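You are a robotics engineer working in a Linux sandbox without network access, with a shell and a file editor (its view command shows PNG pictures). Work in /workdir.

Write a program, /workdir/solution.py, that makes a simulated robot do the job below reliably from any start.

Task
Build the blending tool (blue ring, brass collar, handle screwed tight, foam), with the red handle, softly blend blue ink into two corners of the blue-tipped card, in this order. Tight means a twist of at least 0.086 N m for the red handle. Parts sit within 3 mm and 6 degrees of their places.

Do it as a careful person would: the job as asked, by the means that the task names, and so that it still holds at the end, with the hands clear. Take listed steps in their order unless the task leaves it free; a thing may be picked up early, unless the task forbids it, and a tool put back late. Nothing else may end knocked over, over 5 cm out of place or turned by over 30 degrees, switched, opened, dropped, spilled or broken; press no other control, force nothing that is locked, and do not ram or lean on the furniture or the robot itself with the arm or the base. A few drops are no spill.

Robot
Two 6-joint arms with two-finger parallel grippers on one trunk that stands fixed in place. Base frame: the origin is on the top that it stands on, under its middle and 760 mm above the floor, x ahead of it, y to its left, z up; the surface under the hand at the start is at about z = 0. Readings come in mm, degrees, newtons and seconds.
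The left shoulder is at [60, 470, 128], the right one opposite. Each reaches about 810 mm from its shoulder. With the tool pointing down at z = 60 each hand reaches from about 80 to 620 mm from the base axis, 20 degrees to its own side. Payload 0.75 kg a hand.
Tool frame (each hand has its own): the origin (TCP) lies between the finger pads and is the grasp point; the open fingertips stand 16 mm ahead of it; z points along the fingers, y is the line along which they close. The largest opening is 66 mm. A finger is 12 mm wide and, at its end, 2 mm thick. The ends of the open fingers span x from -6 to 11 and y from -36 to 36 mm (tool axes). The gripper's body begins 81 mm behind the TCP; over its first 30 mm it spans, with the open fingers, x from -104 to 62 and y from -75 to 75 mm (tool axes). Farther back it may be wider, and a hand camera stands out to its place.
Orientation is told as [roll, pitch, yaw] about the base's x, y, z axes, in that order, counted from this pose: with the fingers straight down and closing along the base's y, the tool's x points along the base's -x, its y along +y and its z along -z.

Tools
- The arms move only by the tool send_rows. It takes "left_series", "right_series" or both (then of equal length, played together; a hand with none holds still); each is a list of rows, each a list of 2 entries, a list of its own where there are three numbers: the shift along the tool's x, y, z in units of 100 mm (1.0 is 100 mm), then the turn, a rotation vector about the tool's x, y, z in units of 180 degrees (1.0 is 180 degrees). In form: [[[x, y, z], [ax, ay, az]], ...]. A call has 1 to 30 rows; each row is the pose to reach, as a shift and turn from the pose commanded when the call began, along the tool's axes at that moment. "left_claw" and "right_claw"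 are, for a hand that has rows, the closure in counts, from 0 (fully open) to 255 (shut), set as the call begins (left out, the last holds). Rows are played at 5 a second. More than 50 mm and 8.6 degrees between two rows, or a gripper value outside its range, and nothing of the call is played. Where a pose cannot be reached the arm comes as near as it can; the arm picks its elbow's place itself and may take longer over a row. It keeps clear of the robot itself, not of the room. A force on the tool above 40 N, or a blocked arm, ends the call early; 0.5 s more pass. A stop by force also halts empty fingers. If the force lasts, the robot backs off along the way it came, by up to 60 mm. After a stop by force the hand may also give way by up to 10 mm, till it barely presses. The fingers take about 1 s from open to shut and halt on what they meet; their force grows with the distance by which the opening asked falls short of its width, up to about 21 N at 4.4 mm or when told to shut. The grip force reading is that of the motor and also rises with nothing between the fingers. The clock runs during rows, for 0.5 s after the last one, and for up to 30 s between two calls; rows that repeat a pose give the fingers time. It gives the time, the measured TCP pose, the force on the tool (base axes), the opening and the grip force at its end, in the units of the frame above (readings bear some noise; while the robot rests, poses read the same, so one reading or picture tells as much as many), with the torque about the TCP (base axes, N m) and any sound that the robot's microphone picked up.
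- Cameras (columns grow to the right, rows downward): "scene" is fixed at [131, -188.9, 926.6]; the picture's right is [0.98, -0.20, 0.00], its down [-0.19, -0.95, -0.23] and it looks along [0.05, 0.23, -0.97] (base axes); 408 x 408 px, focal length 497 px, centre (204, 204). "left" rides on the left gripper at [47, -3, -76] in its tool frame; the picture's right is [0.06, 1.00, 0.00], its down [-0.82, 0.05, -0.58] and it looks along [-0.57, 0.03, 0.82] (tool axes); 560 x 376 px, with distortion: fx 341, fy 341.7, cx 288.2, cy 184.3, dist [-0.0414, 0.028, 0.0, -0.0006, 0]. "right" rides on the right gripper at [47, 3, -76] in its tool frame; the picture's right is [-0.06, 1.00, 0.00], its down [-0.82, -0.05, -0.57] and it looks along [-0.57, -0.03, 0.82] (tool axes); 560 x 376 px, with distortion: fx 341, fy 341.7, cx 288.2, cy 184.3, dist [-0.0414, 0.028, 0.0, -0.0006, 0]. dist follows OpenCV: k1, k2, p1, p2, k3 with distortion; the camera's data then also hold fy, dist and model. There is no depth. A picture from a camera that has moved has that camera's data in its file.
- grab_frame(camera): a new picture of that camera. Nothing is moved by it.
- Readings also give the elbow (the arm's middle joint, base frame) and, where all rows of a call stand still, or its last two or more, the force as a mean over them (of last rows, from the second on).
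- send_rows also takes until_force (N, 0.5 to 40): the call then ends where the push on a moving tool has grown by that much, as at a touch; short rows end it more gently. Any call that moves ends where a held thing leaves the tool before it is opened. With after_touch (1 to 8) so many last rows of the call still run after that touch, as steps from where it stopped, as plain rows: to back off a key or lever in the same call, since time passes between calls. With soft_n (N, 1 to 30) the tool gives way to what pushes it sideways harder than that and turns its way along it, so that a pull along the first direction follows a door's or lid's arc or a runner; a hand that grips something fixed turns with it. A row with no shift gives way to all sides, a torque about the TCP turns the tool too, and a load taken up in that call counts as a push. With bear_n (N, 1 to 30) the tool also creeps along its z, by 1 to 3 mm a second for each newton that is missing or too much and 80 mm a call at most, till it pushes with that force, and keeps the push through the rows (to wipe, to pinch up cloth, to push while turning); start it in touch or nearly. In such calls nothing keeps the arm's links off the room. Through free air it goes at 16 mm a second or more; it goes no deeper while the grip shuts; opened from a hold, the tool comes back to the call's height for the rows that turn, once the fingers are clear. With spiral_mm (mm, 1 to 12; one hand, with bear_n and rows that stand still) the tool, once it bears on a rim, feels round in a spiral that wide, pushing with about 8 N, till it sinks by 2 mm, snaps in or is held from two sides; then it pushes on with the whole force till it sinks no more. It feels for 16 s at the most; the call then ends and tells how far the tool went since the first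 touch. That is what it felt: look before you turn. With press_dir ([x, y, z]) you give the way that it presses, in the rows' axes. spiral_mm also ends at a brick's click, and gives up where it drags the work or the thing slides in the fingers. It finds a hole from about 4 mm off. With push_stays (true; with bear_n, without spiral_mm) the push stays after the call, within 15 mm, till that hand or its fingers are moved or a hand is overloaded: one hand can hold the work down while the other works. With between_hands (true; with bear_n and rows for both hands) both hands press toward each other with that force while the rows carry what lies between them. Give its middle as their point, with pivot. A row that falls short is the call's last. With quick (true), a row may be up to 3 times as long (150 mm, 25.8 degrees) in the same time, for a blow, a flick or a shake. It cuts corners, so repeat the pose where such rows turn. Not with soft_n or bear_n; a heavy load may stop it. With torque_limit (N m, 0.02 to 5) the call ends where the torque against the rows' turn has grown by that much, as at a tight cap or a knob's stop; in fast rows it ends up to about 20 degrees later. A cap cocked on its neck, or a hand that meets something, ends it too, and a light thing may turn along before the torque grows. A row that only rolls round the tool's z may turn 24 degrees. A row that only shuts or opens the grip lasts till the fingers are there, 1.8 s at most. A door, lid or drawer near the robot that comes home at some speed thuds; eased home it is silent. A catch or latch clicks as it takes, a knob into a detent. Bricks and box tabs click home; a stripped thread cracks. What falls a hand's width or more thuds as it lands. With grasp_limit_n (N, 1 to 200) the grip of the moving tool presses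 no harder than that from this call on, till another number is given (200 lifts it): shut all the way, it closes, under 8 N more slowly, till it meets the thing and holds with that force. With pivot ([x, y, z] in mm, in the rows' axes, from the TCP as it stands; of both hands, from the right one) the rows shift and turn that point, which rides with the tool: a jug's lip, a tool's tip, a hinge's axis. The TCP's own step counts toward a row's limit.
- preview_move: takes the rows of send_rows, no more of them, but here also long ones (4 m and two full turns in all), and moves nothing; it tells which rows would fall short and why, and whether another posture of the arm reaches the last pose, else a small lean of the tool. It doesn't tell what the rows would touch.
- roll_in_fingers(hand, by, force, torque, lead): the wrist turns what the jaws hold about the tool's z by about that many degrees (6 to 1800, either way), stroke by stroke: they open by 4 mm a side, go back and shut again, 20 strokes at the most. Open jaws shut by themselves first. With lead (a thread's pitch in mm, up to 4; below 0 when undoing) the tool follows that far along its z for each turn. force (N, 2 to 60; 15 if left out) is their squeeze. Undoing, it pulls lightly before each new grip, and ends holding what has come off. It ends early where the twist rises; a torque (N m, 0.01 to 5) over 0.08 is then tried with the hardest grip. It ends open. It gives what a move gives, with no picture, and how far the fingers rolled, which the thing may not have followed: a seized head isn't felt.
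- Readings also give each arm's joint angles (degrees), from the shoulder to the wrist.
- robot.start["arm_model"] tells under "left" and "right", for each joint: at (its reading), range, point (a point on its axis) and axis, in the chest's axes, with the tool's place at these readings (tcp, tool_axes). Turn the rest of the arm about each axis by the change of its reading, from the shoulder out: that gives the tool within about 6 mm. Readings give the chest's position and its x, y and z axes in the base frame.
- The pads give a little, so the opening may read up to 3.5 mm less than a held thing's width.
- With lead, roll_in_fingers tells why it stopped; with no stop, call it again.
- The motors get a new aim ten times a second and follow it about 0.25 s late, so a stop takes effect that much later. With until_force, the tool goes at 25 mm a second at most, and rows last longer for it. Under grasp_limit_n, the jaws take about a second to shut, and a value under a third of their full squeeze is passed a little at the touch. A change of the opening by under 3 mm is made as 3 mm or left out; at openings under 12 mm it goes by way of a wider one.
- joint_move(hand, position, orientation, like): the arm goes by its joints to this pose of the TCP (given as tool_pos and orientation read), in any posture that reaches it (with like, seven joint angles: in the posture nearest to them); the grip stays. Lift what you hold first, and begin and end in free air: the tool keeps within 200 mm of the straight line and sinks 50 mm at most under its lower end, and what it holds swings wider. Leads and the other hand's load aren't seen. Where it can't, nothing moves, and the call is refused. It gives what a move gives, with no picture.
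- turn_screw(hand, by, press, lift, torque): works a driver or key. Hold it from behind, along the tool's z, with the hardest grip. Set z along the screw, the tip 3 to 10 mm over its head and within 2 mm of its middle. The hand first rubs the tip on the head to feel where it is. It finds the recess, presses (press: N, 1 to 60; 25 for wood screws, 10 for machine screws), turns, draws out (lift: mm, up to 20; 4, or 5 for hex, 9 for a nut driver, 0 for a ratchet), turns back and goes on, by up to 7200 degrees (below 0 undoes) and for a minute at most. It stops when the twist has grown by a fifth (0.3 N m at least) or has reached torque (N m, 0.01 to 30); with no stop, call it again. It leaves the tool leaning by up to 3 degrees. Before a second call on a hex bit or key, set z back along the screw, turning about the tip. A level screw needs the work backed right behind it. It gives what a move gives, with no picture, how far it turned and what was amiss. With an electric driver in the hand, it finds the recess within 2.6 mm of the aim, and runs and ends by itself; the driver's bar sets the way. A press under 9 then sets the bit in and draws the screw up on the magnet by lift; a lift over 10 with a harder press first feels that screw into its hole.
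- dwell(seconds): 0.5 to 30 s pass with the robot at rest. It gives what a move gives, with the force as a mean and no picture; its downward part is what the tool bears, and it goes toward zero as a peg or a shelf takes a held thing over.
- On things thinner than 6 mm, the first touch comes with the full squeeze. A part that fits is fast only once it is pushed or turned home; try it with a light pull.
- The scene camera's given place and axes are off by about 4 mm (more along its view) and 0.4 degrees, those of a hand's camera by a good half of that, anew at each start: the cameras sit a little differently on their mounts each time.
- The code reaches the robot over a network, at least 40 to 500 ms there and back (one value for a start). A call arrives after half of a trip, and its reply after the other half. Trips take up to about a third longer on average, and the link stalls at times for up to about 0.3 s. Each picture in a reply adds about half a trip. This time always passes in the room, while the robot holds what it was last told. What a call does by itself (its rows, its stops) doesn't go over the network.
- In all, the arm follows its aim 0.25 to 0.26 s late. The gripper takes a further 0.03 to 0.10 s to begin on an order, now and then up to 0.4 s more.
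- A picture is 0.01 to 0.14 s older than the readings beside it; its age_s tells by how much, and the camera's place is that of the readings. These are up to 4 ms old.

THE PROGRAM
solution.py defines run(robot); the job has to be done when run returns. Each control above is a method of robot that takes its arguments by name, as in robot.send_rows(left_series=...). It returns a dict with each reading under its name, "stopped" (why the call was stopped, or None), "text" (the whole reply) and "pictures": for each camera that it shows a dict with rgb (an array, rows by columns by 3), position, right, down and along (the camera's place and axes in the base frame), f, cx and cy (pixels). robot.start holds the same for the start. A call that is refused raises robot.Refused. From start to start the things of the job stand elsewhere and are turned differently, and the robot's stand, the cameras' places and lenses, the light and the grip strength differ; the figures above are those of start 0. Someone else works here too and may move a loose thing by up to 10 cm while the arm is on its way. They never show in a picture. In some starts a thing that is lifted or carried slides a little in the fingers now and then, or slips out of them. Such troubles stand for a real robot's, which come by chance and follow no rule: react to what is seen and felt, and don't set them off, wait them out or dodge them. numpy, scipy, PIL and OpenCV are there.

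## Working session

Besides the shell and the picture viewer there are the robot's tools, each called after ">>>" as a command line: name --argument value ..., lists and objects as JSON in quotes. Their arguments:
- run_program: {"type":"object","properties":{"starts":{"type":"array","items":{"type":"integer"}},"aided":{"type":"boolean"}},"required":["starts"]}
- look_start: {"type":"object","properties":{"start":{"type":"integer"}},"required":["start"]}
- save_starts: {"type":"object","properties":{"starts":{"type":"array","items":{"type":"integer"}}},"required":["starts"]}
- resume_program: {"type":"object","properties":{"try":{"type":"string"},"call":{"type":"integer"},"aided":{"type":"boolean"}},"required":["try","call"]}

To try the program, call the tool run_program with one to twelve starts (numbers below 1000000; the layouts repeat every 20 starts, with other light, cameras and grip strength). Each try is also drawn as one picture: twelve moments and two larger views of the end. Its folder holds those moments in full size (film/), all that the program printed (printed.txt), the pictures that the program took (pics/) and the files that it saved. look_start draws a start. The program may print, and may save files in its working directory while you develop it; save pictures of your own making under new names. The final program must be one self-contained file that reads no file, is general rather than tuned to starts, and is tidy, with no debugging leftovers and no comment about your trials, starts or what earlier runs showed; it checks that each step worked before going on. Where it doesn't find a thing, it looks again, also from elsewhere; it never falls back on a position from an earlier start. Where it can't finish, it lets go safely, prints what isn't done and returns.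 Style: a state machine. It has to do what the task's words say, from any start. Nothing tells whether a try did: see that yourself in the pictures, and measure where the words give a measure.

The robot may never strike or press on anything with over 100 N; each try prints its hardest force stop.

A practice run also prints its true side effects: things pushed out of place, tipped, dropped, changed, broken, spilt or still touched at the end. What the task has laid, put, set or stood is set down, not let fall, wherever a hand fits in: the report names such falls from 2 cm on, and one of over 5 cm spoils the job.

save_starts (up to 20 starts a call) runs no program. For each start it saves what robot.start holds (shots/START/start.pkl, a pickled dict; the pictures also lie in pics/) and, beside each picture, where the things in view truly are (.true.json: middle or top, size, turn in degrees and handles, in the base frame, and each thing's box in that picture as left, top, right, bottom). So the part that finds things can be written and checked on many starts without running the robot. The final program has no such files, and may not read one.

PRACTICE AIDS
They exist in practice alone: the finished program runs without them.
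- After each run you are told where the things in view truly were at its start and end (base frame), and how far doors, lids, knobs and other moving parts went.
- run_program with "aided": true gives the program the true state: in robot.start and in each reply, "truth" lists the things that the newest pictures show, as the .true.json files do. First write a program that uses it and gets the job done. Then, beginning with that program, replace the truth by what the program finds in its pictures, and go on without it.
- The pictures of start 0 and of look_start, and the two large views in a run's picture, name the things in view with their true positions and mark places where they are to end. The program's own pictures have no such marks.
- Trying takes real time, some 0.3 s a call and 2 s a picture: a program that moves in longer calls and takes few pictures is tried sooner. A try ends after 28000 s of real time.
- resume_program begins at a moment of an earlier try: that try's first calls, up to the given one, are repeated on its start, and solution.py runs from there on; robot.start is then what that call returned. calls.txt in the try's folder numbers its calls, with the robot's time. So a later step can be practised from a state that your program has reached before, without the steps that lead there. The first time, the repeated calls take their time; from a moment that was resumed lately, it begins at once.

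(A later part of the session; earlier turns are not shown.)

```bash
cd /workdir && ls && ls src dev tmp | head -150
```

```text
dev
pics
runs
shots
solution.py
src
start0
tmp
dev:
base.py
cam.py
ck.py
e1.py
e10.py
e11.py
e12.py
e13.py
e14.py
e15.py
e16.py
e17.py
e18.py
e19.py
e2.py
e20.py
e3.py
e4.py
e5.py
e6.py
e7.py
e8.py
e9.py
ebase.py
k.py
kin.py
mont.py
rec.py
reg.py
s.py
viz.py

src:
10_geom.py
20_arm.py
25_body.py
30_calib.py
40_fit.py
45_parts.py

tmp:
D.npy
a.png
a1.py
a10.py
a11.py
a12.py
a13.py
a14.py
a15.py
a16.py
a17.py
a18.py
a19.py
a2.py
a20.py
a3.py
a4.py
a5.py
a6.py
a7.py
a8.py
a9.py
b.png
card.py
card2.py
card3.py
m0.png
m1.png
m2.png
m3.png
m4.png
mont.py
reg_004_start0.pkl
reg_004_start6.pkl
shots0.pkl
```

```bash
cd /workdir && cat tmp/card3.py && cat tmp/card.py && python tmp/card3.py 031_start0 7
```

```text
import sys; sys.path.insert(0,'/workdir/tmp')
from card import *
S=shots_of(sys.argv[1],'/workdir/runs/020_start0/ck_stood.pkl')[-int(sys.argv[2]):]
rows=[];hs=[]
for s in S:
    r=rect(s,303,178,70,70,2); w=r[...,2]>140; d=blur(ink(r)*w,1.5)/(blur(w*1.,1.5)+1e-6); d-=np.percentile(d[w],25); rows.append(r[...,::-1].astype(np.uint8))
    ys,xs=np.nonzero(w); k=np.argmax(xs-ys); x,y=xs[k],ys[k]
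    h=cv2.applyColorMap(np.clip(d*400,0,255).astype(np.uint8),cv2.COLORMAP_JET); h[~w]=0; hs.append(h)
    print('white %.0f'%np.percentile(r[...,2][w],70),np.array([d[int(y+k*1.414),int(x-k*1.414)] for k in (4,10,15,20,25,30,35,40)]))
cv2.imwrite('/workdir/tmp/b.png',np.vstack([np.hstack(rows),np.hstack(hs)]))
import sys; sys.path.insert(0,'/workdir/dev')
from s import *
def shots_of(run,ck):
    n,T,st=load(ck); A=dict(left=st[0],right=st[1]); out=[]
    for name,kw,o in load(f'/workdir/runs/{run}/log.pkl'):
        if 'left_tool_pos' in o:
            for a in A.values(): a.read(o)
        if name=='grab_frame' and kw['camera'] in A:
            a=A[kw['camera']]; p=o['pictures'][kw['camera']]; out.append(Shot(p,a,a.q.copy(),a.width))
    return out
def rect(s,x0=205,y0=110,w=185,h=145,k=2):
    ys,xs=np.mgrid[:h*k,:w*k]/k
    P=np.stack([x0+xs,y0+h-ys,1+0*xs],-1); uv=s.project(P)
    return sample(s.image,uv)*s.inside(uv)[...,None]
def ink(im): return np.log((im[...,2]+1)/(im[...,0]+1))
def heat(im):
    d=blur(ink(im),2); w=im.min(-1)>120; base=np.median(d[w]) if w.any() else 0
    h=cv2.applyColorMap(np.clip((d-base)*500,0,255).astype(np.uint8),cv2.COLORMAP_JET); h[im[...,2]<140]=0; return h
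if __name__=='__main__':
    a=shots_of('020_start0','/workdir/runs/020_start0/ck_stood.pkl')[-2]; b=shots_of('022_start0','/workdir/runs/020_start0/ck_stood.pkl')
    R=[rect(s) for s in [a]+b]
    cv2.imwrite('/workdir/tmp/b.png',np.vstack([np.hstack([r[...,::-1].astype(np.uint8) for r in R]),np.hstack([heat(r) for r in R])]))
    r=R[0]
    for d in range(0,50,3): print(d,r[int((255-131-d*.707)*2),int((362-205-d*.707)*2)])
white 237 [ 0.02 -0.07 -0.07 -0.09 -0.03  0.    0.    0.  ]
white 234 [-0.19 -0.01  0.    0.    0.    0.    0.   -0.  ]
white 234 [ 0.04 -0.06 -0.06 -0.06 -0.05  0.    0.   -0.  ]
white 231 [-0.05 -0.06 -0.06 -0.06 -0.07  0.    0.    0.  ]
white 228 [ 0.  0.  0. -0.  0. -0. -0. -0.]
white 225 [ 0.  0. -0. -0.  0. -0. -0. -0.]
white 219 [ 0.  0.  0. -0. -0. -0. -0. -0.]
```

View /workdir/tmp/b.png

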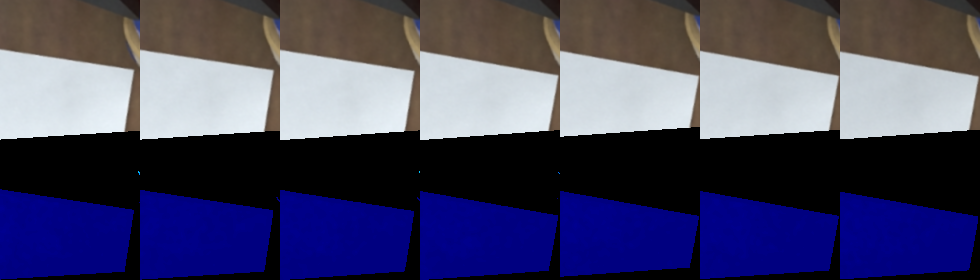

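```bash
cd /workdir && cat src/10_geom.py src/20_arm.py src/25_body.py
```

```text
import math

import cv2
import numpy as np
from scipy.spatial.transform import Rotation

UP = np.array([0.0, 0.0, 1.0])
TOOL_DOWN = np.diag([-1.0, 1.0, -1.0])


class Trouble(Exception):
    """A step did not work; the state machine decides what comes next."""


# ---------------------------------------------------------------- geometry

def unit(v):
    v = np.asarray(v, float)
    return v / np.linalg.norm(v)


def norm(v):
    return float(np.linalg.norm(v))


def turn(w):
    """Rotation matrix of a rotation vector (radians)."""
    return cv2.Rodrigues(np.asarray(w, float))[0]


def turn_of(R):
    """Rotation vector (radians) of a rotation matrix."""
    return Rotation.from_matrix(R).as_rotvec()


def nearest_rotation(M):
    u, _, v = np.linalg.svd(np.asarray(M, float))
    return u @ v


def heading(deg):
    return np.array([math.cos(math.radians(deg)), math.sin(math.radians(deg)), 0.0])


def bearing(v):
    return math.degrees(math.atan2(v[1], v[0]))


def angle_between(a, b):
    return math.degrees(math.acos(np.clip(unit(a) @ unit(b), -1, 1)))


def at_height(p, z):
    return np.array([p[0], p[1], z], float)


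def tool_pose(yaw, lean=0.0):
    """Fingers down, camera looking toward `yaw`; a positive lean lowers the camera's side."""
    return turn(UP * math.radians(yaw)) @ turn([0, -math.radians(lean), 0]) @ TOOL_DOWN


def read_rotation(angles):
    return Rotation.from_euler("xyz", angles, degrees=True).as_matrix() @ TOOL_DOWN


def picture_axes(picture):
    return nearest_rotation(np.array([picture["right"], picture["down"], picture["along"]]).T)


def blur(image, sigma):
    return cv2.GaussianBlur(image, (0, 0), sigma)


class Camera:
    """A picture together with the place and the axes (right, down, along) it was taken from."""

    def __init__(self, picture, p, R):
        self.picture, self.rgb, self.p, self.R = picture, picture["rgb"], p, R
        f = picture["f"]
        self.K = np.array([[f, 0, picture["cx"]], [0, picture.get("fy", f), picture["cy"]], [0, 0, 1.0]])
        self.dist = np.array(picture.get("dist", np.zeros(5)), float)

    def project(self, points):
        X = (np.asarray(points, float) - self.p) @ self.R
        depth = np.maximum(X[..., 2], 1e-3)
        x, y = np.clip(X[..., 0] / depth, -2, 2), np.clip(X[..., 1] / depth, -2, 2)
        r = x * x + y * y
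        k1, k2, p1, p2, k3 = self.dist
        gain = 1 + r * (k1 + r * (k2 + r * k3))
        u = x * gain + 2 * p1 * x * y + p2 * (r + 2 * x * x)
        v = y * gain + p1 * (r + 2 * y * y) + 2 * p2 * x * y
        return np.stack([self.K[0, 0] * u + self.K[0, 2], self.K[1, 1] * v + self.K[1, 2]], -1)

    def ray(self, uv):
        uv = np.asarray(uv, float)
        flat = cv2.undistortPoints(uv.reshape(-1, 1, 2), self.K, self.dist).reshape(-1, 2)
        return (np.c_[flat, np.ones(len(flat))] @ self.R.T).reshape(uv.shape[:-1] + (3,))

    def hit(self, uv, z):
        """Where the rays through these pixels meet the level z."""
        d = self.ray(uv)
        return self.p + d * ((z - self.p[2]) / np.minimum(d[..., 2], -1e-3))[..., None]

    def inside(self, uv, margin=0):
        h, w = self.rgb.shape[:2]
        u, v = uv[..., 0], uv[..., 1]
        return (u >= margin) & (u <= w - 1 - margin) & (v >= margin) & (v <= h - 1 - margin)

    def scale(self, point):
        """Pixels to the millimetre at that point."""
        return self.K[0, 0] / max((point - self.p) @ self.R[:, 2], 1.0)


def sample(image, uv):
    uv = np.asarray(uv, np.float32)
    grid = uv.reshape(-1, uv.shape[-2], 2)
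    out = cv2.remap(image, grid[..., 0], grid[..., 1], cv2.INTER_LINEAR, borderMode=cv2.BORDER_REPLICATE)
    return out.reshape(uv.shape[:-1] + image.shape[2:])


# ---------------------------------------------------------------- the arms

class Chain:
    """The nominal kinematics of one arm."""
    JOINTS = [0, 1, 3, 4, 5, 6]

    def __init__(self, start, hand):
        model, chest = start["arm_model"][hand], np.array(start["chest position"])
        self.home = np.radians(model["at"])[self.JOINTS]
        self.limits = np.radians(model["range"])[self.JOINTS]
        self.points = np.array(model["point"])[self.JOINTS] + chest
        self.axes = np.array([unit(model["axis"][j]) for j in self.JOINTS])
        self.tcp = np.array(model["tcp"]) + chest
        self.tool = nearest_rotation(np.array(model["tool_axes"]).T)

    def links(self, q):
        R, t, points, axes = np.eye(3), np.zeros(3), [], []
        for point, axis, angle in zip(self.points, self.axes, q - self.home):
            points.append(R @ point + t)
            axes.append(R @ axis)
            step = turn(axis * angle)
            t, R = t + R @ (point - step @ point), R @ step
        return R @ self.tcp + t, R @ self.tool, np.array(points), np.array(axes)

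    def forward(self, q):
        return self.links(q)[:2]

    def jacobian(self, q):
        p, _, points, axes = self.links(q)
        return np.vstack([np.cross(axes, p - points).T, axes.T])

    def inverse(self, p, R, q):
        """Joint angles for a pose, searched from q; None if it is not reached."""
        q = np.array(q, float)
        for _ in range(40):
            now, axes_now, points, axes = self.links(q)
            error = np.r_[p - now, 200 * turn_of(R @ axes_now.T)]
            if np.abs(error).max() < 0.005:
                return q
            J = np.vstack([np.cross(axes, now - points).T, 200 * axes.T])
            step = np.linalg.solve(J.T @ J + np.eye(6), J.T @ error)
            q += step * min(1.0, 0.3 / np.abs(step).max())
        return None


class Arm:
    """One arm, moved in true coordinates.

    `error` holds what the calibration found: the shift and turn of the arm's foot, the zero
    of each joint, and the shift and turn of the camera on its mount. Friction lets a joint
    trail its aim, so the aim is set ahead by the lag that the joint showed in that direction.
    """
    PLAY = np.radians([0.15, 0.8, 0.35, 0.18, 0.2, 0.2])
    ERROR_SPREAD = np.r_[10, 10, 3, np.radians([0.5, 0.5, 0.5, 1, 1, 1.5, 3, 3, 4]),
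                         2, 2, 2, np.radians([0.3, 0.3, 0.3])]

    def __init__(self, robot, hand):
        self.robot, self.hand = robot, hand
        self.side = 1 if hand == "left" else -1
        self.chain = Chain(robot.start, hand)
        self.shoulder = self.chain.points[1]
        self.error = np.zeros(18)
        self.q = self.chain.home.copy()
        self.read(robot.start)
        self.aim = self.q.copy()
        self.lag = np.array([-self.PLAY, self.PLAY])
        picture = robot.start["pictures"][hand]
        p, R = self.chain.forward(self.q)
        self.mount = R.T @ (picture["position"] - p), R.T @ picture_axes(picture)

    def read(self, reply):
        self.reply = reply
        rough = np.radians(reply[self.hand + "_joint angles"])[Chain.JOINTS]
        q = self.chain.inverse(np.array(reply[self.hand + "_tool_pos"]),
                               read_rotation(reply[self.hand + "_orientation"]), rough)
        self.q = rough if q is None or np.abs(q - rough).max() > 0.01 else q
        self.width = reply[self.hand + "_width"]

    def snap(self):
        """A picture of the hand's camera; its place also tells where the joints have come to rest."""
        picture = self.robot.grab_frame(camera=self.hand)["pictures"][self.hand]
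        R = picture_axes(picture) @ self.mount[1].T
        q = self.chain.inverse(picture["position"] - R @ self.mount[0], R, self.q)
        self.q = self.q if q is None else q
        return picture

    def pose(self, q=None, error=None):
        """The true place and axes of the tool."""
        error = self.error if error is None else error
        p, R = self.chain.forward((self.q if q is None else q) + error[6:12])
        foot, lean = self.chain.points[0], turn(error[3:6])
        return lean @ (p - foot) + foot + error[:3], lean @ R

    def camera_pose(self, q, error=None):
        error = self.error if error is None else error
        p, R = self.pose(q, error)
        return p + R @ (self.mount[0] + error[12:15]), R @ turn(error[15:]) @ self.mount[1]

    def solve(self, p, R, near):
        """Joint readings at which the tool truly has that pose, or None."""
        foot, lean = self.chain.points[0], turn(self.error[3:6])
        q = self.chain.inverse(lean.T @ (p - foot - self.error[:3]) + foot, lean.T @ R, near + self.error[6:12])
        return None if q is None else q - self.error[6:12]

    def leeway(self, q):
        """Degrees from the nearest joint limit; a stretched elbow counts as one."""
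        limits = self.chain.limits
        return math.degrees(min((q - limits[:, 0]).min(), (limits[:, 1] - q).min(), q[2] - math.radians(14)))

    def posture(self, p, R):
        """The joint readings for a pose with the elbow up and the wrist unflipped, or None."""
        away = at_height(p - 200 * R[:, 2] - self.shoulder, 0)
        swing = math.radians(bearing(away)) * self.chain.axes[0][2]
        q = np.array([swing, 0.0, math.radians(90), 0.0, math.radians(90), 0.0])
        _, upright, _, axes = self.chain.links(q)
        tipped = turn(np.cross(upright[:, 2], R[:, 2])) @ upright
        q[5] = turn_of(R @ tipped.T) @ axes[5]
        q = self.solve(p, R, q)
        if q is None:
            return None
        q[5] = (q[5] + math.pi) % (2 * math.pi) - math.pi
        return q if self.leeway(q) > 3 and q[4] > math.radians(8) else None

    def line(self, p, R, step=30.0, degrees=7.0, start=None):
        """Joint waypoints along a straight line to a pose; the wrist rolls the way its range allows."""
        q = self.q if start is None else start
        p0, R0 = self.pose(q)
        goal = self.posture(p, R)
        if goal is None:
            raise Trouble(f"the {self.hand} hand cannot reach {np.round(p)}")
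        roll = goal[5] - q[5]
        unrolled = self.pose(goal - np.eye(6)[5] * roll)[1]
        w = turn_of(unrolled @ R0.T)
        spin = turn_of(unrolled.T @ self.pose(goal - np.eye(6)[5] * roll + np.eye(6)[5] * 0.1)[1]) * 10 * roll
        total = max(norm(w + R0 @ spin), norm(w + R @ spin))
        n = max(1, math.ceil(max(norm(p - p0) / step, math.degrees(total) / degrees)))
        path = []
        for k in range(1, n + 1):
            q = self.solve(p0 + (p - p0) * k / n, turn(w * k / n) @ R0 @ turn(spin * k / n), q)
            if q is None or self.leeway(q) < 1.5:
                raise Trouble(f"the {self.hand} hand has no way to {np.round(p)}")
            path.append(q)
        return path

    def send(self, aims, rest=3, **options):
        """Play joint aims as rows, splitting steps that are too long for one row."""
        fine, last = [], self.aim
        for aim in aims:
            (p0, R0), (p1, R1) = self.chain.forward(last), self.chain.forward(aim)
            swing = max(norm(turn_of(R0.T @ R1)), abs(aim[5] - last[5]) - np.abs(aim - last)[:5].sum())
            n = math.ceil(max(norm(p1 - p0) / 46, math.degrees(swing) / 8.2, 1))
            fine += [last + (aim - last) * k / n for k in range(1, n + 1)]
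            last = aim
        fine += [last] * rest
        for first in range(0, len(fine), 20):
            p0, R0 = self.chain.forward(self.aim)
            poses = [self.chain.forward(aim) for aim in fine[first:first + 20]]
            rows = [[(R0.T @ (p - p0) / 100).tolist(), (turn_of(R0.T @ R) / math.pi).tolist()] for p, R in poses]
            self.read(self.robot.send_rows(**{self.hand + "_series": rows}, **options))
            self.aim = fine[first:first + 20][-1].copy()
            if self.reply["stopped"]:
                self.aim = self.q.copy()
                raise Trouble(f"the {self.hand} hand was stopped: {self.reply['stopped']}")

    def follow(self, path, free=True, rest=3):
        """Run along joint waypoints, leading each joint by its lag."""
        aims, last, lead, way = [], self.q, self.aim - self.q, np.zeros(6)
        for q in path:
            step = q - last
            way = np.where(np.abs(step) > 3e-4, np.sign(step), way)
            lead = np.where(way > 0, self.lag[1], np.where(way < 0, self.lag[0], lead))
            aims.append(q + lead)
            last = q
        before = self.q
        self.send(aims, rest)
        if free:
            self.learn_lag(way, self.q - before)

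    def learn_lag(self, way, moved):
        seen = self.aim - self.q
        for j in np.nonzero((way != 0) & (np.abs(moved) > 0.002))[0]:
            k = int(way[j] > 0)
            change = np.clip(seen[j] - self.lag[k, j], -0.01, 0.01)
            self.lag[k, j] += 0.4 * change
            self.lag[1 - k, j] += 0.1 * change

    def move(self, p, R, step=30.0, degrees=7.0):
        self.follow(self.line(np.asarray(p, float), R, step, degrees))

    def miss(self, p, R, point=np.zeros(3)):
        """By how much a point of the tool misses its goal: sideways, in height, and in degrees."""
        now, axes = self.pose()
        d = now + axes @ point - p - R @ point
        return norm(d[:2]), d[2], math.degrees(norm(turn_of(axes @ R.T)))

    def settle(self, p, R, side=0.5, height=1.0, point=np.zeros(3), tries=10):
        """Nudge the joints till the tool's point is within these millimetres of its goal."""
        goal = self.solve(np.asarray(p, float), R, self.q)
        for _ in range(tries):
            lateral, vertical, degrees = self.miss(p, R, point)
            if goal is None or (lateral <= side and abs(vertical) <= height and degrees < 1.0):
                break
            want = goal - self.q
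            lever = np.maximum(np.linalg.norm(self.chain.jacobian(self.q)[:3], axis=0), 30)
            act = np.abs(want) * lever > 0.4 * side
            lead = self.aim - self.q
            middle, half = self.lag.mean(0), 0.4 * (self.lag[1] - self.lag[0])
            lead = np.where(want > 0, np.maximum(lead, middle + half), np.minimum(lead, middle - half))
            self.send([np.where(act, goal + lead, self.aim)])
        lateral, vertical, _ = self.miss(p, R, point)
        return lateral <= side and abs(vertical) <= height

    def claw(self, counts, rest=4, **options):
        self.send([self.aim], rest, **{self.hand + "_claw": int(counts)}, **options)



# ---------------------------------------------------------------- the room that a hand takes up

def hand_boxes(width):
    """The hand as boxes in its tool frame: lowest and highest x, y, z of each."""
    w = width / 2
    boxes = [((-38, -77, -112), (28, 77, -75)), ((28, -22, -112), (64, 22, -70)),
             ((-120, -30, -145), (-38, 30, -92)), ((-38, -38, -215), (38, 38, -112))]
    for z0, z1, x0, x1, thick in ((8, 16, -5, 10, 4), (-8, 8, -12, 13, 11), (-24, -8, -19, 17, 20),
                                  (-40, -24, -26, 20, 28), (-75, -40, -36, 26, 40)):
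        boxes += [((x0, w, z0), (x1, w + thick, z1)), ((x0, -w - thick, z0), (x1, -w, z1))]
    return np.array(boxes, float)


def hand_points(width, pitch=12.0):
    """Points all over the boxes of the hand."""
    points = []
    for low, high in hand_boxes(width):
        ticks = [np.linspace(a, b, 1 + math.ceil((b - a) / pitch)) for a, b in zip(low, high)]
        grid = np.stack(np.meshgrid(*ticks), -1).reshape(-1, 3)
        points.append(grid[((grid == low) | (grid == high)).any(1)])
    return np.concatenate(points)


def hand_gap(pose, width, other_pose, other_width):
    """The distance between two hands."""
    (p, R), (other_p, other_R) = pose, other_pose
    points = ((p + hand_points(width) @ R.T - other_p) @ other_R)[:, None]
    boxes = hand_boxes(other_width)
    return float(np.linalg.norm(np.maximum(np.maximum(boxes[:, 0] - points, points - boxes[:, 1]), 0), axis=-1).min())
```

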